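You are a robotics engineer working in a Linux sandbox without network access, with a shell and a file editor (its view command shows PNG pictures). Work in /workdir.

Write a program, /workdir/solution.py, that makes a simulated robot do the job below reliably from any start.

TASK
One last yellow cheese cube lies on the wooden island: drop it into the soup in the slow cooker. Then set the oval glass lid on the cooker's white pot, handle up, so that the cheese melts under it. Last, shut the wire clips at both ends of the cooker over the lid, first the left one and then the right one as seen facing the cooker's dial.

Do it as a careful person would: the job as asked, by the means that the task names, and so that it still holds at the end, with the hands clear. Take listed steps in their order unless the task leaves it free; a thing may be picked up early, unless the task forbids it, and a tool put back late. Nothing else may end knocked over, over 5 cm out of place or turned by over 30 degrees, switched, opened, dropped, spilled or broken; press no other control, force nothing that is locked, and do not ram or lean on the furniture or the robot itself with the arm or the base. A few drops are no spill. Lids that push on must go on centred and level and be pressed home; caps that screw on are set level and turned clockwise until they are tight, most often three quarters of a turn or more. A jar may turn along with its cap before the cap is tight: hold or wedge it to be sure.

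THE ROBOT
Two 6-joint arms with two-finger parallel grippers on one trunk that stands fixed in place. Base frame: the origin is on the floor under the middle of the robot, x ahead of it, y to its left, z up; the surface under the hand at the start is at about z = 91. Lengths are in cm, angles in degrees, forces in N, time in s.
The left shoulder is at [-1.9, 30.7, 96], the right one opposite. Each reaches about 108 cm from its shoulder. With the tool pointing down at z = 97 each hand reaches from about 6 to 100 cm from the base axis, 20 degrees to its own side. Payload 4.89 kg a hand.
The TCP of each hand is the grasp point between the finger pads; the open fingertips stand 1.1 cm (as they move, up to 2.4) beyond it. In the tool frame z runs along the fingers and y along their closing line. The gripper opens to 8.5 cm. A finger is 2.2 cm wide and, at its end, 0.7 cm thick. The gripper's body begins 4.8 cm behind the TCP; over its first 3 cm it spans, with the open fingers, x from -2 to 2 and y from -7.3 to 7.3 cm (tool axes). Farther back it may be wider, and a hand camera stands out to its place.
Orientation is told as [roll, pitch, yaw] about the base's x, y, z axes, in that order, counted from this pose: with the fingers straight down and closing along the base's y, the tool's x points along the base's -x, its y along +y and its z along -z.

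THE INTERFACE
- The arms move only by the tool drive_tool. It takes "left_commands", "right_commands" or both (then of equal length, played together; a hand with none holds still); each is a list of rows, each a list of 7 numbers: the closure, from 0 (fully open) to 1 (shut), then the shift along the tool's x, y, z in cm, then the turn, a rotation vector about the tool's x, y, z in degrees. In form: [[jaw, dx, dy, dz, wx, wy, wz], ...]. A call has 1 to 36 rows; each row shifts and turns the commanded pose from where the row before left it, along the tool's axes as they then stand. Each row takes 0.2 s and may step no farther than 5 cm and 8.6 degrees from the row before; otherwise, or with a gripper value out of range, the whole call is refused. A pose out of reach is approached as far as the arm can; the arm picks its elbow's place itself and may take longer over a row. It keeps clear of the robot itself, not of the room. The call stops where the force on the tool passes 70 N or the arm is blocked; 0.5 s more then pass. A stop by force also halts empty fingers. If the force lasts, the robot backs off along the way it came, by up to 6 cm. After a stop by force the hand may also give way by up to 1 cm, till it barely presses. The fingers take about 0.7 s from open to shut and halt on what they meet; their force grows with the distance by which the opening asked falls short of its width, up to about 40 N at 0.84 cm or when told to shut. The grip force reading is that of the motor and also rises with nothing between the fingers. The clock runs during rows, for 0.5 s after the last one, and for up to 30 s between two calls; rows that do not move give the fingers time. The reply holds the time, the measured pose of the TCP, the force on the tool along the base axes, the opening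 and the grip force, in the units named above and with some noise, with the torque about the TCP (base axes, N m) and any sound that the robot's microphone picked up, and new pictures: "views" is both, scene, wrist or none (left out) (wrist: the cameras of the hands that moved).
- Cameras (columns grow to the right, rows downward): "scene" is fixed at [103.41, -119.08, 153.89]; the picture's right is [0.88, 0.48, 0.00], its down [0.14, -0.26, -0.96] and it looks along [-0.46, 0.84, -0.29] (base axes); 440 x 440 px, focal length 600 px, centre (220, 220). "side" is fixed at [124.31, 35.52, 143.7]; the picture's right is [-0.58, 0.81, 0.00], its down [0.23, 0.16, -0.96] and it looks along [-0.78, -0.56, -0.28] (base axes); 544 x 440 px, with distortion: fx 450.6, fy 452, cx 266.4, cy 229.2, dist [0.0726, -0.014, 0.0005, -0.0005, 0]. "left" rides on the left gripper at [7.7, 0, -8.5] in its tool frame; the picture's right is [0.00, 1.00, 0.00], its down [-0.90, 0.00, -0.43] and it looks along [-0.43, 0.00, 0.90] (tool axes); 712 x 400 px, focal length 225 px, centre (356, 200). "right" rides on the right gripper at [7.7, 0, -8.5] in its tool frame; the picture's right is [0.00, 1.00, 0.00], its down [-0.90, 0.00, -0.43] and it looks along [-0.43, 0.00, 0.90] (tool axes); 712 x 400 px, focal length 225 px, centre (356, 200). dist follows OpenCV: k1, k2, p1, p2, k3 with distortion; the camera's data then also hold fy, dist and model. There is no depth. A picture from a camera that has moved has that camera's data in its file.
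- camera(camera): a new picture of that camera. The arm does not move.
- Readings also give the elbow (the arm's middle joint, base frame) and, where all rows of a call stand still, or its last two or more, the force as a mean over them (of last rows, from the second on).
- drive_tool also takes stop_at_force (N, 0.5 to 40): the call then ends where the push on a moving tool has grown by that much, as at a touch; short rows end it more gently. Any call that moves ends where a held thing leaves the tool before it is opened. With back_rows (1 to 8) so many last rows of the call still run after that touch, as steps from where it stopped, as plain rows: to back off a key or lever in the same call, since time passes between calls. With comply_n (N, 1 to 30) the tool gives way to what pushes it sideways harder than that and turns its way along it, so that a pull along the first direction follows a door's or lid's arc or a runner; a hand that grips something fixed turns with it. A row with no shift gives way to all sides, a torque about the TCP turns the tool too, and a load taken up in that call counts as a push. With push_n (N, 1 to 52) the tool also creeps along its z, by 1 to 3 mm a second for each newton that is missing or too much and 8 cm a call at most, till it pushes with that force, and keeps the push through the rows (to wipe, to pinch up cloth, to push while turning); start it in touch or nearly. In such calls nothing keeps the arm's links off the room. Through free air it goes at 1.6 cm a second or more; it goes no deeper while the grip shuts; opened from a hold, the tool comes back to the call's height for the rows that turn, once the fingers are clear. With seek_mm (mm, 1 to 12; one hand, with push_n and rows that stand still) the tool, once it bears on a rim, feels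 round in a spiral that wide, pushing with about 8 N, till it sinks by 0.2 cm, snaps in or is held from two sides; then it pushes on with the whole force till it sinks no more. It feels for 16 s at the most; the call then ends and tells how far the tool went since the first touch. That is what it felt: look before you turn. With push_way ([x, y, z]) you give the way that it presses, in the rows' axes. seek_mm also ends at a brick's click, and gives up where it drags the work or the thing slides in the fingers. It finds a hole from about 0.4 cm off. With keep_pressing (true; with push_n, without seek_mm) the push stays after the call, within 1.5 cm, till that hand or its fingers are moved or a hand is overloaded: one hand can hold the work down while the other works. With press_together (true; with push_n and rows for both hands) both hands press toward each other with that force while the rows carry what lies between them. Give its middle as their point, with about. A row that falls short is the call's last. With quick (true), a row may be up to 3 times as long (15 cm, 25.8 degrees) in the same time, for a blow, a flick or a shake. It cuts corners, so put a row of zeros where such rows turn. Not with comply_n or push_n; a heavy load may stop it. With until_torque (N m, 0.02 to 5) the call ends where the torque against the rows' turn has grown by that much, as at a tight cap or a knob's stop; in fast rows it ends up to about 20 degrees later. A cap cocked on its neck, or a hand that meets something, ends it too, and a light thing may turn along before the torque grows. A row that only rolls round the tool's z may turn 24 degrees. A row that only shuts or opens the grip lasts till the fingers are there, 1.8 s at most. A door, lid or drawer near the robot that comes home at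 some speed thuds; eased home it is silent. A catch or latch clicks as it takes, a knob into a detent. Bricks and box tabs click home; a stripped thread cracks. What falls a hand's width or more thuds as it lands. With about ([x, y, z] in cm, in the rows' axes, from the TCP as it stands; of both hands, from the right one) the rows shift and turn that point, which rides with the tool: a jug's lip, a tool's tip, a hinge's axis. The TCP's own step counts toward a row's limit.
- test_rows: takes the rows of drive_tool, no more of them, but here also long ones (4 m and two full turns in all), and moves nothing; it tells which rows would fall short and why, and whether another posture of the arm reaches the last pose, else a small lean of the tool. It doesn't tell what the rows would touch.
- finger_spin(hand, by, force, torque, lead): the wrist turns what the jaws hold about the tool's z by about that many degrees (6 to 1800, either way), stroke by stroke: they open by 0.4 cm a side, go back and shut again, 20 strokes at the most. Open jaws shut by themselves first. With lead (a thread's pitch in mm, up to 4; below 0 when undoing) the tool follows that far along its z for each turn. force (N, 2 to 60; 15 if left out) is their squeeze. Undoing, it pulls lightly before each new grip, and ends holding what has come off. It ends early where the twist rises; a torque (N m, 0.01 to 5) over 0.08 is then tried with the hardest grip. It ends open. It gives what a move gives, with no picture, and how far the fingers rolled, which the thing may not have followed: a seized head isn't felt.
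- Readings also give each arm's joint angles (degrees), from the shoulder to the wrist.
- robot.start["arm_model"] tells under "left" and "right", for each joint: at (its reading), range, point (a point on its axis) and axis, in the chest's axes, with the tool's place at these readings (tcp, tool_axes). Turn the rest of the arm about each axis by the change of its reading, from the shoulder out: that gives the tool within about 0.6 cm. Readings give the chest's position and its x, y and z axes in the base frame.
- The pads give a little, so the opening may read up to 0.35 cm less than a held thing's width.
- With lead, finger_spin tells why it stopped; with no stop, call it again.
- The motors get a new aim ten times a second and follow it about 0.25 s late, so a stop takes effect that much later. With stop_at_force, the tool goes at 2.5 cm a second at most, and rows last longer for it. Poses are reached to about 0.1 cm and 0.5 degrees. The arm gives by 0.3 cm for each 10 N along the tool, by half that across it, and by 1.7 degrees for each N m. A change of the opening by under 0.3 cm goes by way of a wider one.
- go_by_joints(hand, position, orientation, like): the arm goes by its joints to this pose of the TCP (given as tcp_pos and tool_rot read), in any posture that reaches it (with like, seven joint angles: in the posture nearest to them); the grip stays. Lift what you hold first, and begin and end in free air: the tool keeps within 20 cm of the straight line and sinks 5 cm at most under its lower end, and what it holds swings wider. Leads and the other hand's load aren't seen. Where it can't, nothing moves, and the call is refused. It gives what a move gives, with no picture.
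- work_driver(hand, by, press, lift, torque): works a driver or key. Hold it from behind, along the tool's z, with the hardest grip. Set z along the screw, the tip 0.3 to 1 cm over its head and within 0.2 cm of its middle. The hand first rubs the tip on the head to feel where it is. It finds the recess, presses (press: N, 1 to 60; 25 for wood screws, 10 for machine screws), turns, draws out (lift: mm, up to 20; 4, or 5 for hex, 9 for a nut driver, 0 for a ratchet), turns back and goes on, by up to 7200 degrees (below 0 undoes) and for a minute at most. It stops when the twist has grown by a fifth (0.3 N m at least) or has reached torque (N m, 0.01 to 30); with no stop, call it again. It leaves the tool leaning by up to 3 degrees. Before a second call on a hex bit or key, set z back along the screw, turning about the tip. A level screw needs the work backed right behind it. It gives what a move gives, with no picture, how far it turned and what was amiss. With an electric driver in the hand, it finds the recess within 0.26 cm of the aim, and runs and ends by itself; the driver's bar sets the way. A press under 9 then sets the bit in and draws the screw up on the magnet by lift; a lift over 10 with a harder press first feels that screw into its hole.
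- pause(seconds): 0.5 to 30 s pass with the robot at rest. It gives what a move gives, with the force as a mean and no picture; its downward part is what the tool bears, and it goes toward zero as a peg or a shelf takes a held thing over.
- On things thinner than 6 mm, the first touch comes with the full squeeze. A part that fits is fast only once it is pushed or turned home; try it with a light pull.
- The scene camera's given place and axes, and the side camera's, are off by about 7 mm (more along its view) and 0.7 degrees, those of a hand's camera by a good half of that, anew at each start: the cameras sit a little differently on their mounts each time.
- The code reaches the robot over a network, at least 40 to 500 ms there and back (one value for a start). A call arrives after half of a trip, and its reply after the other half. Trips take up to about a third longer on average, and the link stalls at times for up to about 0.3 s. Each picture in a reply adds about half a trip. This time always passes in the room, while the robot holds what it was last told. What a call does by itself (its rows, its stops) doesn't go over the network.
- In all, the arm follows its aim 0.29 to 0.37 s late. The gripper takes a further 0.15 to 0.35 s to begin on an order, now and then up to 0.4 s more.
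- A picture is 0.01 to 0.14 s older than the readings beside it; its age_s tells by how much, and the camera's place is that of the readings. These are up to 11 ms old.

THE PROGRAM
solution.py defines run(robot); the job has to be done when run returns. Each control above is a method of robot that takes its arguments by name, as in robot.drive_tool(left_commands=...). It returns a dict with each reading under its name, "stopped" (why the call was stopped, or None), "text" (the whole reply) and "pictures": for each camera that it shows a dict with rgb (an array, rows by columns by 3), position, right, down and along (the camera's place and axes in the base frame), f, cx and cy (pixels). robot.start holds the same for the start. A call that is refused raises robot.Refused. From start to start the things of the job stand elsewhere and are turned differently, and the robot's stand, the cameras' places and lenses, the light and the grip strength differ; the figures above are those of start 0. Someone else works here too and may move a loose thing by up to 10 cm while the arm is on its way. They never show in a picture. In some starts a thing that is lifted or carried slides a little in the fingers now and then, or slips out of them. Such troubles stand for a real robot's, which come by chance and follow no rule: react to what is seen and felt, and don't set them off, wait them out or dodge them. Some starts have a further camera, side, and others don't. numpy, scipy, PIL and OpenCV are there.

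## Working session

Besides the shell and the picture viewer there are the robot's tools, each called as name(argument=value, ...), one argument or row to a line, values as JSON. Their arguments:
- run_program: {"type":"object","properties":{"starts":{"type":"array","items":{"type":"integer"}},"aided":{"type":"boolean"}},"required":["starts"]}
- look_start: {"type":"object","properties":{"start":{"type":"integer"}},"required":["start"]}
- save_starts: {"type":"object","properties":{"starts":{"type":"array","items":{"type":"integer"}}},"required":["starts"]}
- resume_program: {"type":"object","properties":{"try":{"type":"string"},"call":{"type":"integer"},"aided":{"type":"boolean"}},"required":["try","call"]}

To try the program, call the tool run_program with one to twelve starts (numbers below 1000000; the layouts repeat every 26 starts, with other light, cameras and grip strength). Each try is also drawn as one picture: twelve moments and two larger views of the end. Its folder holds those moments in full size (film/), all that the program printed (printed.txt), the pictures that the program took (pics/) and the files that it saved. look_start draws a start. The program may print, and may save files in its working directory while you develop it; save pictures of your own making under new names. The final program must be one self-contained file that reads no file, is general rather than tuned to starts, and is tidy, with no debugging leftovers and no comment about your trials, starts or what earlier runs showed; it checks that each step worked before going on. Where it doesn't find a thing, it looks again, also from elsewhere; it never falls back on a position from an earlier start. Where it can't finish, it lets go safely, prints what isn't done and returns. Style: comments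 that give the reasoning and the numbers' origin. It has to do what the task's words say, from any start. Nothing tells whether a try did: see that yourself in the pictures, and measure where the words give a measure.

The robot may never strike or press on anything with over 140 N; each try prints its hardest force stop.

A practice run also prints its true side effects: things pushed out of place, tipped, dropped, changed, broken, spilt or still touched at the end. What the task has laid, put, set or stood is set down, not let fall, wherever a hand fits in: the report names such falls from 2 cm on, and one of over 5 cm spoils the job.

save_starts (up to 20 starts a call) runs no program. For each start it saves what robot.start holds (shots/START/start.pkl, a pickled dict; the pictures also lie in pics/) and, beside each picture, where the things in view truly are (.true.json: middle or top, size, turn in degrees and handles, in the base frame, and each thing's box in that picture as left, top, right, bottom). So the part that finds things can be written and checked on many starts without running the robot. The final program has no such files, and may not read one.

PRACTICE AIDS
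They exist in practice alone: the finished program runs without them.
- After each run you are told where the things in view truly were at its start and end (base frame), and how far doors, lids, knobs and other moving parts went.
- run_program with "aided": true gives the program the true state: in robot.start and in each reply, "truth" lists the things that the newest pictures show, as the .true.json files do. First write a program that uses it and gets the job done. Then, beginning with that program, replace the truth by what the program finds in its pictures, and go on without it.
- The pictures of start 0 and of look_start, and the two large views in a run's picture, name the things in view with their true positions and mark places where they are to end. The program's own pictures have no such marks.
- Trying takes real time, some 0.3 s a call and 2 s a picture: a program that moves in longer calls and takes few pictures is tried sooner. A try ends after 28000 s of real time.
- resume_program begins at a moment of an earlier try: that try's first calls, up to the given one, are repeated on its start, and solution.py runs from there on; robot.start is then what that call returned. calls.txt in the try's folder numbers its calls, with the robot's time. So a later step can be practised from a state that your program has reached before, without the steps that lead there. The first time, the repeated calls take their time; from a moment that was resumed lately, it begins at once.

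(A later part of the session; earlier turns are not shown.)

View /workdir/v/a.png

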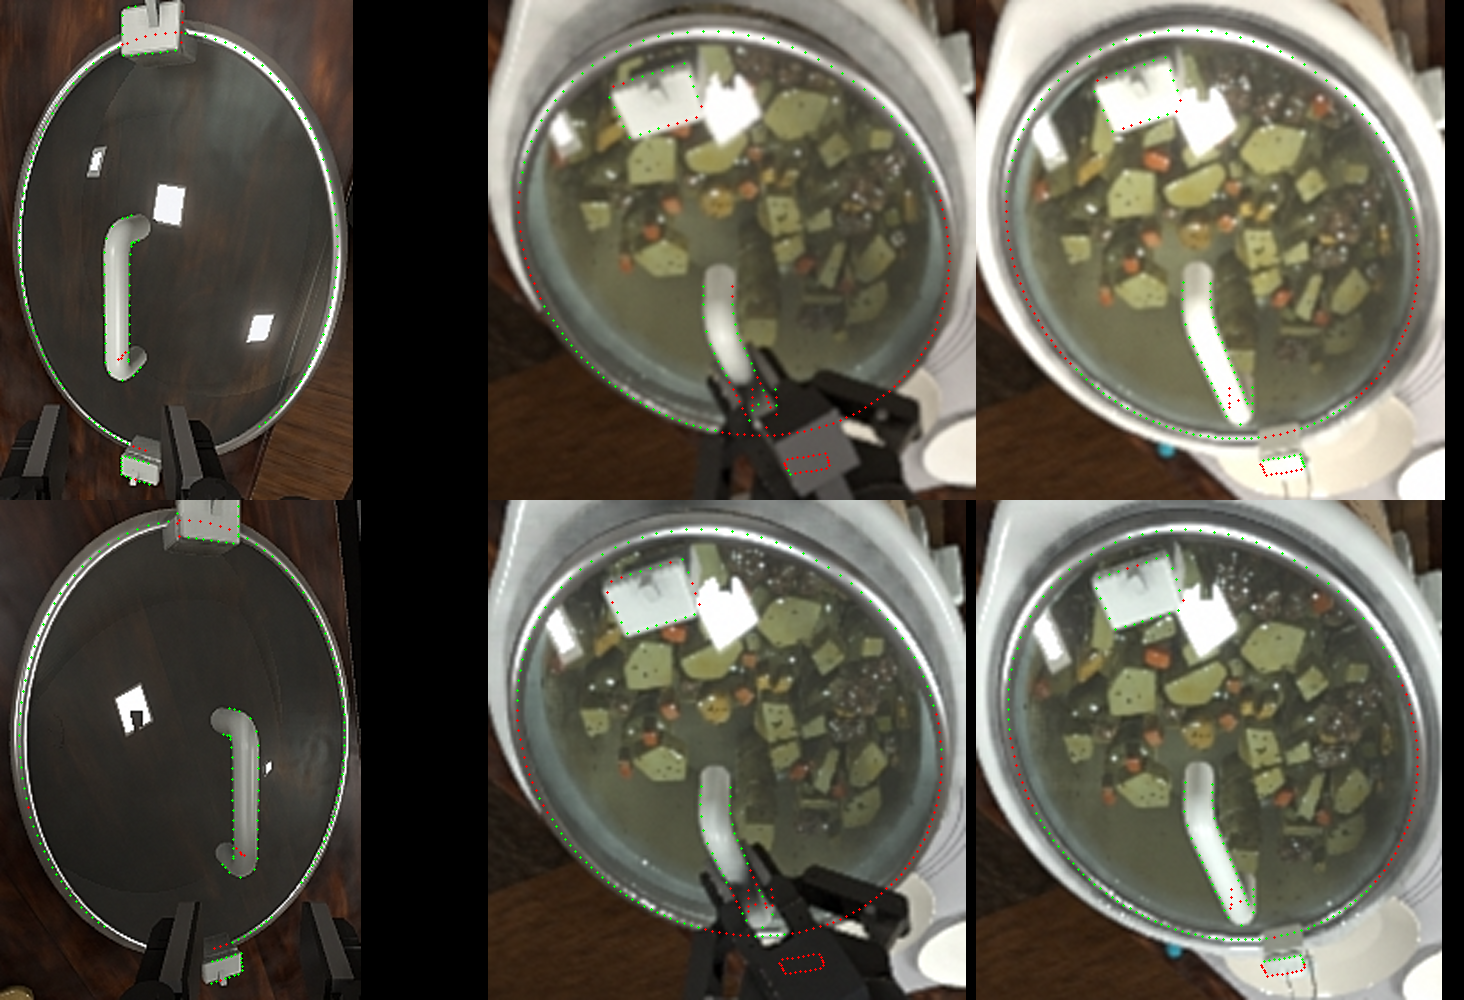

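```bash
cd /workdir; cat src/a_head.py src/b_arm.py
```

```text
"""Cheese into the slow cooker, lid on, left clip shut, right clip shut.

Only the two hand cameras are used: they get close to the work, and the
errors of their mounts can be fitted together with the things they see.
Lengths are in cm, angles in degrees, forces in N, places in the base frame.
"""
import copy
import itertools

import cv2
import numpy as np
from scipy import ndimage, optimize
from scipy.spatial.transform import Rotation

# ---------------------------------------------------------------- dimensions
# The things' sizes were measured in rectified close-ups of the hand cameras.
TABLE = 91.0             # the island's top, as the robot's description gives it
ISLAND_FRONT = 52.0      # its near edge runs this far before the cooker's middle

CUBE, CUBE_HEIGHT = 1.85, 1.6       # the cheese cube

# Lid and pot share one frame: x along the long axis, towards the right clip,
# y away from the dial, z up from the seat that the lid's foot rests on.
SEAT = 20.8              # the seat's height over the island
RIM_TOP = 0.9            # the pot's rim stands this much over the seat
BAR_HEIGHT = 6.5         # the handle's bar, along x, over the lid's foot
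BAR_WIDTH = 1.5
BAR_OVER_GLASS = 3.3     # from the bar's middle down to the dome
# The clips' hinges.  They lie off the centre line, and so do the lid's
# catches, by the same amounts: the lid fits the clips one way round only.
HINGE = {"left": np.array([-18.75, -0.55, -1.5]),
         "right": np.array([18.75, -0.97, -1.5])}
CLIP_OPEN, CLIP_SHUT = 16.0, 90.0   # the lever's angle over the horizontal
CLIP_BACK = 0.55         # the thumb plate's back, behind the lever's line

FULL_GAP = 8.5
FINGER_TIP = 2.35        # nearly shut fingers end this far beyond the TCP
PAD_WIDTH, PAD_THICK = 2.2, 0.7
CAMERA_AT = np.array([7.7, 0.0, -8.5])      # in the tool frame
CAMERA_AXES = np.array([[0, 1, 0], [-0.9026, 0, -0.4305], [-0.4305, 0, 0.9026]]).T

UP = np.array([0.0, 0.0, 1.0])
TOOL_DOWN = np.diag([-1.0, 1.0, -1.0])      # the pose that tool_rot counts from


class Trouble(Exception):
    """A step can't be finished."""


# ------------------------------------------------------------------ geometry
def unit(v):
    v = np.asarray(v, float)
    return v / np.linalg.norm(v, axis=-1, keepdims=True)


def dot(a, b):
    return np.sum(a * b, axis=-1)


def wrap(angle):
    return (angle + 180.0) % 360.0 - 180.0


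def heading(angle):
    a = np.radians(angle)
    return np.stack([np.cos(a), np.sin(a), np.zeros_like(a)], axis=-1)


def turn(axis, angle):
    """Rotation matrix (or matrices, for several angles) about an axis."""
    return Rotation.from_rotvec(np.multiply.outer(np.radians(angle), axis)).as_matrix()


def angle_between(a, b):
    return np.degrees(Rotation.from_matrix(a.T @ b).magnitude())


def pointing(azimuth, tilt):
    """A direction that leans from straight down towards an azimuth."""
    return heading(azimuth) * np.sin(np.radians(tilt)) - UP * np.cos(np.radians(tilt))


def tool_axes(along, closing):
    """The tool's axes for fingers along one direction, closing along another."""
    x = unit(np.cross(closing, along))
    return np.column_stack([x, np.cross(along, x), along])


class Pose:
    """A place with axes: of a tool, a camera or a thing."""

    def __init__(self, p, R):
        self.p, self.R = np.asarray(p, float), np.asarray(R, float)

    @classmethod
    def level(cls, x, y, z, yaw):
        return cls([x, y, z], turn(UP, yaw))

    @property
    def yaw(self):
        return np.degrees(np.arctan2(self.R[1, 0], self.R[0, 0]))

    @property
    def tilt(self):
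        return np.degrees(np.arccos(min(1.0, abs(self.R[2, 2]))))

    def __matmul__(self, other):
        return Pose(self.p + self.R @ other.p, self.R @ other.R)

    def inverse(self):
        return Pose(-self.R.T @ self.p, self.R.T)

    def out(self, points):
        """From this frame into the outer one."""
        return np.asarray(points) @ self.R.T + self.p

    def into(self, points):
        return (np.asarray(points) - self.p) @ self.R

    def shifted(self, by):
        return Pose(self.p + by, self.R)

    def backed(self, by):
        """Drawn back along its own z."""
        return self.shifted(-by * self.R[:, 2])

    def nudged(self, six):
        """Shifted (cm) and turned (degrees) a little along its own axes."""
        return self @ Pose(six[:3], Rotation.from_rotvec(six[3:], degrees=True).as_matrix())


def line(a, b, step=4.0, extra_twist=0.0):
    """Poses from a (left out) to b, close enough together to be rows.

    The fingers swing the shortest way while the tool twists about them;
    extra_twist (a full turn) takes that twist the other way round.
    """
    axis = np.cross(a.R[:, 2], b.R[:, 2])
    swing = np.degrees(np.arctan2(np.linalg.norm(axis), a.R[:, 2] @ b.R[:, 2]))
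    axis = unit(axis) if swing > 1e-4 else UP
    rest = (turn(axis, swing) @ a.R).T @ b.R
    twist = np.degrees(np.arctan2(rest[1, 0], rest[0, 0])) + extra_twist
    # Rows may be 5 cm and 8.6 degrees long.
    n = int(max(np.linalg.norm(b.p - a.p) / step, np.hypot(swing, twist) / 7.5)) + 1
    t = np.arange(1, n + 1) / n
    axes = turn(axis, swing * t) @ a.R @ turn(UP, twist * t)
    return [Pose(a.p + (b.p - a.p) * s, R) for s, R in zip(t, axes)]


def lines(poses, step=4.0):
    return [pose for a, b in zip(poses, poses[1:]) for pose in line(a, b, step)]


# ------------------------------------------------------------------ the arms
class Column:
    """An obstacle: an upright oval column that ends at a height."""

    def __init__(self, pose, centre, half_axes, top):
        self.frame = Pose.level(*pose.out([*centre, top]), pose.yaw)
        self.half_axes = np.array(half_axes, float)

    def distance(self, points):
        local = self.frame.into(points)
        scaled = local[..., :2] / self.half_axes
        size = np.linalg.norm(scaled, axis=-1)
        # First-order distance to an ellipse.
        beside = size * (size - 1) / (np.linalg.norm(scaled / self.half_axes, axis=-1) + 1e-9)
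        above = local[..., 2]
        return np.where((beside > 0) & (above > 0), np.hypot(beside, above),
                        np.maximum(beside, above))


def cooker_columns(pot, clips=True):
    """Body, dial and (with their handles) the two clips."""
    columns = [Column(pot, (0, 0), (18.0, 14.3), RIM_TOP), Column(pot, (0, -14), (4, 3), -10)]
    if clips:
        columns += [Column(pot, (side * 20.5, -0.75), (4.5, 4.5), 4.7) for side in (-1, 1)]
    return columns


def lid_columns(lid):
    """Glass, handle and the two catches."""
    return [Column(lid, (0, 0), (15.2, 12.3), 2.5), Column(lid, (0, 0), (5.2, 1.5), 7.4),
            *(Column(lid, (side * 14.3, -0.75), (1.8, 2.0), 4.4) for side in (-1, 1))]


class Room:
    """What an arm has to keep clear of."""

    def __init__(self, columns, island_front, balls):
        self.columns, self.island_front, self.balls = columns, island_front, balls

    def clearance(self, centres, radii):
        gaps = [centres[..., 2] - TABLE] + [c.distance(centres) for c in self.columns]
        others, other_radii = self.balls
        gaps.append((np.linalg.norm(centres[..., None, :] - others, axis=-1)
                     - other_radii).min(axis=-1))
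        return (np.min(gaps, axis=0) - radii).min()


class Arm:
    """One arm: its kinematics, its clearance and its moves."""

    # Balls (x, y, z, radius; tool frame) round the gripper's body, its
    # knuckles, the camera and the box opposite, from a side view of the hand.
    HAND = np.array([[0, 0, -9, 4.3], [0, 0, -14, 4.3], [0, 0, -19, 4.5], [0, 5.4, -7, 1.9],
                     [0, -5.4, -7, 1.9], [7.9, 0, -10, 2.3], [-4.2, 0, -10.5, 2.6]])
    # The shoulder's housing hangs as low as the island.  It ends 20.5 cm
    # beside the first axis and is 6 cm in radius.
    HOUSING = 20.5, 6.0

    def __init__(self, robot, name, state):
        self.robot, self.name, self.state = robot, name, state
        self.side = 1 if name == "left" else -1
        self.jaw = float(np.clip(1 - self.gap / FULL_GAP, 0, 1))
        model = robot.start["arm_model"][name]
        chest = np.array(robot.start["chest position"])
        point, axis = np.array(model["point"]) + chest, np.array(model["axis"])
        tcp = np.array(model["tcp"]) + chest
        along = np.array(model["tool_axes"])[2]
        self.limits = np.array(model["range"])[[0, 1, 3, 4, 5, 6]]
        self.base = np.array([*point[0][:2], point[1][2]])

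        def across(v):
            return np.linalg.norm(v - axis[1] * (v @ axis[1]))

        self.upper, self.fore = across(point[3] - point[1]), across(point[4] - point[3])
        self.hand_length = (tcp - point[5]) @ along
        wrist = tcp - along * self.hand_length
        self.wrist_length = np.linalg.norm(wrist - point[5])
        self.offset = (wrist - self.base) @ axis[1]

    # Readings.
    @property
    def pose(self):
        rot = Rotation.from_euler("xyz", self.state[f"{self.name}_tool_rot"], degrees=True)
        return Pose(self.state[f"{self.name}_tcp_pos"], rot.as_matrix() @ TOOL_DOWN)

    @property
    def gap(self):
        return self.state[f"{self.name}_finger_gap"]

    @property
    def force(self):
        return np.array(self.state[f"{self.name}_ft_force"])

    @property
    def moment(self):
        return np.array(self.state[f"{self.name}_moment"])

    # Kinematics.
    def posture(self, path):
        """Joint angles, spare reach, and balls round the links, for each pose.

        Three parallel joints in the middle give a closed form; it keeps to
        the posture that the arms start in (elbow up, wrist not flipped).
        """
        p, R = np.array([pose.p for pose in path]), np.array([pose.R for pose in path])
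        along = R[:, :, 2]
        wrist = p - along * self.hand_length
        to_wrist = wrist - self.base
        radius = np.maximum(np.hypot(to_wrist[:, 0], to_wrist[:, 1]), 1e-6)
        swing = np.degrees(np.arctan2(to_wrist[:, 1], to_wrist[:, 0])
                           - np.arcsin(np.clip(self.offset / radius, -1, 1)))
        ahead, normal = heading(swing), heading(swing + 90)
        link = unit(np.cross(along, normal) + 1e-9)
        fore_end = wrist - link * self.wrist_length - normal * self.offset
        out, up = dot(fore_end - self.base, ahead), fore_end[:, 2] - self.base[2]
        span = np.hypot(out, up)
        bend = np.arccos(np.clip((span ** 2 - self.upper ** 2 - self.fore ** 2)
                                 / (2 * self.upper * self.fore), -1, 1))
        lean = np.arctan2(out, up) - np.arctan2(self.fore * np.sin(bend),
                                                self.upper + self.fore * np.cos(bend))
        pitch = lean + bend + np.arctan2(link[:, 2], dot(link, ahead))
        square = np.cross(link, along)
        roll = np.arctan2(dot(np.cross(square, R[:, :, 1]), along), dot(square, R[:, :, 1]))
        joints = np.column_stack([
            -self.side * swing, np.degrees(lean), np.degrees(bend), np.degrees(pitch),
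            np.degrees(np.arccos(np.clip(-self.side * dot(along, normal), -1, 1))),
            -self.side * np.degrees(np.unwrap(roll))])
        spare = np.minimum(self.upper + self.fore - span, radius - abs(self.offset) - 4)

        elbow = self.base + self.upper * (ahead * np.sin(lean)[:, None]
                                          + UP * np.cos(lean)[:, None])
        beside = normal * self.offset
        balls = [(elbow, 7), (elbow + beside, 7), (0.5 * elbow + 0.5 * fore_end, 5),
                 (0.25 * elbow + 0.75 * fore_end, 5), (fore_end, 6.5),
                 (fore_end + beside, 7), (wrist, 7)]
        balls += [(p + R @ ball[:3], ball[3]) for ball in self.HAND]
        return (joints, spare, np.stack([centre for centre, _ in balls], axis=1),
                np.array([size for _, size in balls], float))

    def margin(self, path, room, fingers=None):
        """The least room to spare along a path, in cm; below 0 it isn't safe.

        fingers is their opening where they too have to stay in free air.
        """
        joints, spare, centres, radii = self.posture(path)
        slack = np.minimum(joints - self.limits[:, 0], self.limits[:, 1] - joints).min()
        # The wrist whips round where its two outer axes line up (0 and 180),
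        # and the forearm nears the upper arm at a sharp elbow.
        slack = min(slack - 4, 68 - np.abs(joints[:, 4] - 90).max(), 156 - joints[:, 2].max())
        forward = np.radians(np.maximum(-joints[:, 0].min(), 0))
        housing = self.base[0] + self.HOUSING @ np.array([np.sin(forward), np.cos(forward)])
        # 1 cm of spare reach keeps the elbow bent by 18 degrees; 3 degrees
        # at a joint count as 1 cm.
        margins = [spare.min() - 1, slack / 3, room.island_front - housing - 0.5,
                   room.clearance(centres, radii) - 0.5]
        if fingers is not None:
            tips = np.array([[0, side * (fingers / 2 + out), z] for side in (-1, 1)
                             for out, z in ((0.4, 1.0), (2.0, -3.0))])
            margins.append(room.clearance(np.array([pose.out(tips) for pose in path]), 1.5) - 0.5)
        return min(margins)

    def route(self, start, goal, room):
        """A free way between two poses, and its margin."""
        # The last joint's range decides which way round the tool twists.
        roll = [self.posture([pose])[0][0, 5] for pose in (start, goal)]
        enough = min(2.0, self.margin([start], room, self.gap) - 0.3,
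                     self.margin([goal], room, self.gap) - 0.3)
        best = -np.inf, None
        for rise, back in itertools.product((0, 8, 16, 28, 40), (0, 12)):
            a, b = (pose.shifted([-back * (pose.p[0] > 55), 0,
                                  max(0, min(rise, 135 - pose.p[2]))]) for pose in (start, goal))
            for twist in (0, 360, -360):
                path = line(start, a)[:-1] + [a] + line(a, b, extra_twist=twist) + line(b, goal)
                rolls = self.posture([start] + path)[0][:, 5]
                if abs(rolls[-1] - rolls[0] - (roll[1] - roll[0])) < 90:
                    break
            margin = self.margin([start] + path, room, self.gap)
            if margin >= enough:
                return max(margin, enough + 0.3), path
            best = max(best, (margin, path), key=lambda option: option[0])
        return best

    # Moves.
    def rows(self, path):
        rows, last = [], self.pose
        for pose in path:
            step = last.inverse() @ pose
            rows.append([self.jaw, *step.p,
                         *Rotation.from_matrix(step.R).as_rotvec(degrees=True)])
            last = pose
        return [[float(value) for value in row] for row in rows]

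    def drive(self, rows, **options):
        """Plays rows; tells why they were stopped, or None."""
        for first in range(0, len(rows), 36):
            reply = self.robot.drive_tool(**{f"{self.name}_commands": rows[first:first + 36]},
                                          **options)
            self.state.update(reply)
            if reply["stopped"]:
                return reply["stopped"]
        return None

    def follow(self, path, **options):
        return self.drive(self.rows(path), **options)

    def move(self, goal, step=4.0, **options):
        return self.follow(line(self.pose, goal, step), **options)

    def settle(self, goal):
        """Works off the 0.2 cm or so that the joints' friction leaves."""
        for _ in range(3):
            if np.linalg.norm(self.pose.p - goal.p) < 0.08 and angle_between(self.pose.R, goal.R) < 0.25:
                break
            self.move(goal)

    def grip(self, gap):
        self.jaw = float(np.clip(1 - gap / FULL_GAP, 0, 1))
        self.drive([[self.jaw, 0, 0, 0, 0, 0, 0]])

    def rest(self, seconds=0.5):
        """Lets the arm come to rest; the force then reads as a mean."""
        self.state.update(self.robot.pause(seconds=seconds))

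    @property
    def parking(self):
        """Upright over its own shoulder, the hand turned away from the work."""
        along = pointing(90 * self.side, 40)
        return Pose([24, 45 * self.side, 146], tool_axes(along, [0, 1, 0]))
```

```bash
cd /workdir; cat src/c_shapes.py src/c_sight.py
```

```text
# -------------------------------------------------------------------- shapes
class Wires:
    """Short pieces of round wire, whose outlines stand for a thing's.

    A piece of a solid's rounded edge is an outline only where its normal
    lies within `span` degrees of `facing`; that of a rod is one all round.
    A shiny rod shows no dependable outline, but a highlight along its top.
    """

    def __init__(self, points, radius, facing=UP, span=180, shiny=False, step=0.6):
        points = np.asarray(points, float)
        along = np.r_[0, np.cumsum(np.linalg.norm(np.diff(points, axis=0), axis=1))]
        cuts = np.linspace(0, along[-1], max(2, int(along[-1] / step) + 1))

        def at(values, places):
            values = np.broadcast_to(values, points.shape)
            return np.column_stack([np.interp(places, along, column) for column in values.T])

        middles = (cuts[1:] + cuts[:-1]) / 2
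        self.table = np.column_stack([
            at(points, middles), unit(np.diff(at(points, cuts), axis=0)),
            unit(at(facing, middles)),
            np.tile([radius, np.cos(np.radians(span)), shiny, cuts[1]], (len(middles), 1))])

    def __add__(self, other):
        both = copy.copy(self)
        both.table = np.vstack([self.table, other.table])
        return both

    def outline(self, eye):
        """For an eye in the thing's frame: points, outward normals, shininess, lengths."""
        point, tangent, facing = np.split(self.table[:, :9], 3, axis=1)
        radius, limit, shiny, length = self.table[:, 9:].T
        view = unit(eye - point)
        beside = unit(np.cross(tangent, view))
        # The lamps hang overhead; a highlight is where the normal halves
        # the angle between their light and the view.
        halfway = view + UP
        halfway = unit(halfway - tangent * dot(halfway, tangent)[:, None])
        parts = [(halfway, beside, shiny > 0)]
        parts += [(normal, normal, (shiny == 0) & (dot(normal, facing) >= limit))
                  for normal in (beside, -beside)]
        points = [(point + radius[:, None] * out)[seen] for out, _, seen in parts]
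        return (np.vstack(points), np.vstack([normal[seen] for _, normal, seen in parts]),
                *(np.concatenate([column[seen] for *_, seen in parts])
                  for column in (shiny > 0, length)))


def oval(half_x, half_y, z, angles=np.arange(0, 361, 3)):
    return heading(np.asarray(angles, float)) * [half_x, half_y, 0] + UP * z


def box(centre, size, radius, step=0.6):
    """The twelve edges of a box that is rounded by a radius."""
    half, edges = np.array(size) / 2 - radius, []
    for axis, signs in itertools.product(range(3), itertools.product((-1, 1), repeat=2)):
        facing = np.insert(signs, axis, 0)
        ends = [centre + half * np.insert(signs, axis, end) for end in (-1, 1)]
        edges.append(Wires(ends, radius, facing, 45, step=step))
    return sum(edges[1:], edges[0])


class Shape:
    """How a thing looks.

    Its wires serve the exact fit.  Its probes serve the search: places that
    are stronger in its tone than the two at a given offset on either side.
    Twins are turns after which it looks much the same.
    """

    def __init__(self, tone, height, wires, probes, yaws, twins, least):
        self.tone, self.height, self.wires, self.least = tone, height, wires, least
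        self.probes, self.yaws, self.twins = probes, yaws, twins


def pot_shape():
    # The lip is an oval with both ends drawn out into flat ears.
    ear = [(13.7, -7.0, 0.2), (16.8, -3.55, 0.17), (16.8, 3.55, 0.17), (13.7, 7.0, 0.2)]
    disc = heading(np.arange(0, 361, 15.0))[:, [0, 2, 1]]
    wires = Wires(disc * 4.06 + [0, -12.9, -13.4], 0.2, disc, 90)       # the dial
    for side in (-1, 1):
        angles = np.arange(34, 147, 4.0) * side
        wires += Wires(oval(16.17, 13.2, 0.21, angles), 0.84, heading(angles), 90)
        wires += Wires(np.multiply(ear, [side, 1, 1]), 0.88, [side, 0, 0], 90)
    angles = np.arange(0, 360, 12.0)
    probes = list(zip(oval(15.6, 12.6, 0.5, angles), 3.6 * heading(angles)))
    return Shape("white", SEAT, wires, probes, range(0, 180, 10), (0, 180), least=35)


def lid_shape():
    bend = heading(np.arange(0, 91, 15.0))[:, [0, 2, 1]] * 1.23 + [3.27, 0, BAR_HEIGHT - 1.2]
    half = np.vstack([[4.5, 0, 3.6], bend])
    wires = Wires(np.vstack([half, half[::-1] * [-1, 1, 1]]), BAR_WIDTH / 2)
    wires += Wires(oval(14.8, 11.82, 0.47), 0.27, shiny=True)
    angles = np.arange(22.5, 360, 15)
    angles = angles[np.abs(heading(angles)[:, 0]) < 0.95]
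    probes = list(zip(oval(14.8, 11.8, 0.7, angles), 1.5 * heading(angles)))
    probes += [((x, 0, BAR_HEIGHT), (0, 2.0, 0)) for x in np.arange(-4.0, 4.5)]
    corners = np.array([[1, 1, 0], [-1, 1, 0], [-1, -1, 0], [1, -1, 0], [1, 1, 0]])
    for x in (-14.2, 14.2):         # the catches' top faces
        wires += Wires(corners * [0.9, 1.5, 0] + [x, -0.75, 4.0], 0.1, corners, 90, step=0.4)
        probes += [((x, y, 4.0), (2.5, 0, 0)) for y in (-0.5, 0.5)]
    return Shape("white", 0, wires, probes, range(0, 180, 6), (0, 180), least=30)


def cube_shape():
    wires = box(np.zeros(3), (CUBE, CUBE, CUBE_HEIGHT), 0.3, step=0.2)
    probes = [((0, 0, 0.3), 2.8 * heading(angle)) for angle in np.arange(0, 180, 15.0)]
    return Shape("yellow", CUBE_HEIGHT / 2, wires, probes, [0], (0, 22, 45, 67), least=3.5)


SHAPES = {"pot": pot_shape(), "lid": lid_shape(), "cube": cube_shape()}
# --------------------------------------------------------------------- sight
class Picture:
    """A hand camera's picture, and which parts of it the robot hides."""

    def __init__(self, data, hand, gap, balls):
        self.hand, self.gap, self.balls = hand, gap, balls
        axes = np.column_stack([data["right"], data["down"], data["along"]])
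        self.camera = Pose(data["position"], Rotation.from_matrix(axes).as_matrix())
        # Pixel centres lie half a pixel inside the picture's corner.
        self.f, self.centre = data["f"], np.array([data["cx"], data["cy"]]) - 0.5
        self.rgb = data["rgb"].astype(np.float32)
        red, green, blue = np.moveaxis(self.rgb, 2, 0)
        # Wood and soup have little blue; wood has little green as well.
        self.tones = {"white": np.minimum(np.minimum(red, green), blue),
                      "yellow": 2 * green - red / 2 - 1.5 * blue}
        free = np.zeros(red.shape, np.uint8)
        free[3:-3, 3:-3] = 1
        # The hand's own fingers, as traced in its pictures with 10 px to spare.
        tip = 20 * gap / 2
        for side in (-1, 1):
            finger = [(tip - 14, 215), (tip + 28, 215), (tip + 65, 272), (tip + 135, 280),
                      (356, 400), (0, 400), (0, 345), (tip - 14, 345)]
            cv2.fillPoly(free, [np.int32([(data["cx"] + side * u, v) for u, v in finger])], 0)
        self.free = free

    def project(self, local):
        """Pixels for points in the camera's frame."""
        return self.centre + self.f * local[..., :2] / np.maximum(local[..., 2:], 0.1)

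    @staticmethod
    def sample(image, pixels):
        return ndimage.map_coordinates(image, [pixels[..., 1], pixels[..., 0]], order=1)

    def shows(self, camera, points):
        """Whether points are in the picture and not behind a hand or an arm."""
        local = camera.into(points)
        seen = (local[..., 2] > 3) & (self.sample(self.free, self.project(local)) > 0)
        rays, reach = unit(points - camera.p), np.linalg.norm(local, axis=-1)
        for centre, radius in zip(*self.balls):
            nearest = np.clip(rays @ (centre - camera.p), 0, reach)
            seen &= np.linalg.norm(camera.p + rays * nearest[..., None] - centre, axis=-1) > radius
        return seen

    def contrasts(self, tone, pixels, normals, shiny, scale, reach):
        """Searches across outlines: offsets (px) to the best edge or highlight, its contrast.

        scale is each point's px per cm, reach how many px to look to either side.
        """
        steps = np.linspace(-1, 1, 25)
        offsets = reach[:, None] * steps
        tangents = normals[:, ::-1] * [1, -1]

        def profile(shift):
            centres = pixels[:, None] + (offsets + shift[:, None])[..., None] * normals[:, None]
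            return np.mean([self.sample(self.tones[tone], centres + tangents[:, None] * along)
                            for along in (-1, 0, 1)], axis=0)

        # The steel ring's highlight has died away 0.3 cm to either side.
        width = np.where(shiny, np.maximum(1.8, 0.3 * scale), np.maximum(1.0, 0.07 * scale))
        width = np.maximum(width, offsets[:, 1] - offsets[:, 0])
        inside, middle, outside = profile(-width), profile(0 * width), profile(width)
        contrast = np.where(shiny[:, None], middle - (inside + outside) / 2
                            - np.abs(inside - outside) / 4, inside - outside)
        # Among peaks, nearer ones are preferred.
        peaks = np.zeros_like(contrast)
        inner = contrast[:, 1:-1]
        peaks[:, 1:-1] = inner * ((inner >= contrast[:, :-2]) & (inner >= contrast[:, 2:]))
        best = np.clip(np.argmax(peaks * (1 - 0.6 * steps ** 2), axis=1), 1, len(steps) - 2)
        rows = np.arange(len(best))
        before, peak, after = (contrast[rows, best + k] for k in (-1, 0, 1))
        between = np.clip((after - before) / np.maximum(4 * peak - 2 * (before + after), 1e-6), -1, 1)
        return offsets[rows, best] + between * reach * (steps[1] - steps[0]), peaks[rows, best]


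class Belief:
    """Where the things are and how the hand cameras sit, with joint uncertainty.

    It is an iterated Kalman filter.  Its state is a nudge (shift and turn)
    of each camera on its mount and of each thing.  Views of one thing from
    different sides thus calibrate the cameras for all that they see later.
    """

    NAMES = "left", "right", "pot", "lid", "cube"
    # The mounts are off by about 4 mm, more along the view, and 0.4 degrees.
    MOUNT = 0.3, 0.3, 0.6, 0.35, 0.35, 0.35
    STANDING = 2, 2, 0.04, 0.1, 0.1, 15       # level on the island, somewhere near here
    LOOSE = 0.8, 0.8, 0.8, 3, 3, 4            # in the fingers, or askew on the rim

    def __init__(self):
        self.poses = {hand: Pose(np.zeros(3), np.eye(3)) for hand in self.NAMES[:2]}
        self.covariance = np.diag(np.square(self.MOUNT * 2 + self.STANDING * 3))
        self.quality = self.evidence = 0.0

    def slot(self, name):
        return slice(6 * self.NAMES.index(name), 6 * self.NAMES.index(name) + 6)

    def camera(self, picture):
        return picture.camera @ self.poses[picture.hand]

    def supposing(self, name, pose, spread):
        """A belief that forgets where a thing was, and takes it to be near a pose."""
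        other, slot = copy.deepcopy(self), self.slot(name)
        other.poses[name] = pose
        other.covariance[slot] = other.covariance[:, slot] = 0
        other.covariance[slot, slot] = np.diag(np.square(spread))
        return other

    def shows(self, picture, points, name):
        """Whether points of a thing are clear of the robot, the cooker and the lid."""
        camera = self.camera(picture)
        seen = picture.shows(camera, points)
        # Flat ovals that hide what lies behind them: two through the cooker, one round the lid.
        screens = [("pot", 17.0, 14.1, -0.8), ("pot", 15.0, 12.0, -7.0)]
        screens += [("lid", 15.7, 12.7, 0.4)] * (name == "pot")
        for owner, half_x, half_y, height in screens:
            if owner in self.poses:
                eye, local = self.poses[owner].into(camera.p), self.poses[owner].into(points)
                part = (eye[2] - height) / np.maximum(eye[2] - local[..., 2:], 1e-6)
                crossing = (eye + (local - eye) * part)[..., :2] / [half_x, half_y]
                seen &= (part[..., 0] > 1) | (part[..., 0] < 0) | (dot(crossing, crossing) > 1)
        return seen

    def compare(self, name, picture, reach):
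        """A thing's outline against a picture: Jacobian, offsets, weights, and hits."""
        shape, thing, camera = SHAPES[name], self.poses[name], self.camera(picture)
        outline = shape.wires.outline(thing.into(camera.p))
        seen = self.shows(picture, thing.out(outline[0]), name)
        points, normals, shiny, lengths = (column[seen] for column in outline)
        relative = camera.inverse() @ thing
        local = relative.out(points)
        pixels, scale = picture.project(local), picture.f / local[:, 2]
        across = unit(picture.project(relative.out(points + 0.01 * normals)) - pixels + 1e-9)
        reach = np.maximum(2.5, reach * scale)
        offsets, contrast = picture.contrasts(shape.tone, pixels, across, shiny, scale, reach)

        slope = np.column_stack([across, -dot(across, local[:, :2]) / local[:, 2]]) * scale[:, None]
        own = slope @ relative.R
        jacobian = np.zeros((len(points), len(self.covariance)))
        jacobian[:, self.slot(picture.hand)] = -np.hstack([slope, np.radians(np.cross(local, slope))])
        jacobian[:, self.slot(name)] = np.hstack([own, np.radians(np.cross(points, own))])
        # Edges are good to 0.4 px and 0.06 cm, the ring's highlight to twice
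        # that.  Neighbours err alike: a whole outline counts as a dozen or two.
        error = np.hypot(0.4, 0.06 * scale) * (1 + shiny)
        trust = np.clip(contrast / 40, 0, 1) * np.clip(1 - (offsets / (0.8 * reach)) ** 2, 0, 1) ** 2
        hits = (contrast > 12) & (np.abs(offsets) < 2 * error)
        return jacobian, offsets, trust * lengths / (shape.least / 7) / error ** 2, hits, lengths

    def fitted(self, name, pictures, reach=1.2):
        """The belief after seeing a thing, if it is within reach (cm) of where it is expected.

        Its quality is the share of the outline in view that was met; its
        evidence is by how many cm that exceeds a half.
        """
        other, prior = copy.deepcopy(self), np.linalg.inv(self.covariance)
        nudge = np.zeros(len(prior))
        for window in np.geomspace(reach, 0.3, 7):
            jacobian, offsets, weights, hits, lengths = (
                np.concatenate(part) for part in
                zip(*(other.compare(name, picture, window) for picture in pictures)))
            other.covariance = np.linalg.inv(prior + jacobian.T @ (jacobian * weights[:, None]))
            nudge = other.covariance @ jacobian.T @ (weights * (offsets + jacobian @ nudge))
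            other.poses = {key: pose.nudged(nudge[self.slot(key)])
                           for key, pose in self.poses.items()}
        other.quality = lengths[hits].sum() / max(lengths.sum(), SHAPES[name].least)
        other.evidence = lengths[hits].sum() - lengths.sum() / 2
        return other

    def candidates(self, name, pictures, count=3):
        """Poses on the island where a thing's probes answer best."""
        shape, cell = SHAPES[name], 0.5
        # Farther than both arms reach, with a border for the probes.
        x, y = np.meshgrid(np.arange(-10, 135, cell), np.arange(-100, 85, cell), indexing="ij")
        border = int(21 / cell)

        def shifted(image, by):
            i, j = (border + np.rint(by[:2] / cell)).astype(int)
            return image[i:len(x) - 2 * border + i, j:x.shape[1] - 2 * border + j]

        scores = np.zeros((len(shape.yaws), *shifted(x, np.zeros(2)).shape), np.float32)
        for picture, height in itertools.product(pictures, {place[2] for place, _ in shape.probes}):
            plane = np.dstack([x, y, np.full_like(x, TABLE + shape.height + height)])
            pixels = picture.project(self.camera(picture).into(plane))
            tone = picture.tones[shape.tone]
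            plain = picture.sample(tone, pixels)
            # The strongest tone nearby makes up for the grid and the mounts' errors.
            strong = ndimage.maximum_filter(picture.sample(ndimage.maximum_filter(tone, 2), pixels), 3)
            seen = self.shows(picture, plane, name)
            for score, yaw in zip(scores, shape.yaws):
                axes = turn(UP, yaw)
                for place, offset in shape.probes:
                    if place[2] == height:
                        place, offset = axes @ place, axes @ offset
                        beside = np.maximum(shifted(plain, place + offset), shifted(plain, place - offset))
                        answer = np.clip((shifted(strong, place) - beside - 15) / 60, 0, 1)
                        score += shifted(seen, place) * (answer - 0.3)
        best = ndimage.gaussian_filter(scores.max(axis=0), 1)
        peaks = np.argwhere((best == ndimage.maximum_filter(best, 11)) & (best > 0))
        for i, j in sorted(peaks, key=lambda peak: -best[tuple(peak)])[:count]:
            yield Pose.level(x[i + border, 0], y[0, j + border], TABLE + shape.height,
                             shape.yaws[np.argmax(scores[:, i, j])])

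    def searched(self, name, pictures):
        """The belief after a search of the whole island, or None."""
        fits = []
        for pose in self.candidates(name, pictures):
            rough = self.supposing(name, pose, self.STANDING).fitted(name, pictures, 2.2).poses[name]
            for twin in SHAPES[name].twins:
                pose = Pose.level(*rough.p[:2], pose.p[2], rough.yaw + twin)
                fits.append(self.supposing(name, pose, self.STANDING).fitted(name, pictures))
        fits.sort(key=lambda fit: -fit.evidence)
        if not fits or fits[0].evidence < SHAPES[name].least / 2:
            return None
        # It also has to be clear which way round the thing lies.  One catch
        # or half the dial is worth some 8 cm of outline.
        best = fits[0]
        doubt = any(abs(wrap(fit.poses[name].yaw - best.poses[name].yaw)) > 150
                    and fit.evidence > best.evidence - 4 for fit in fits)
        return None if doubt and name != "cube" else best
```

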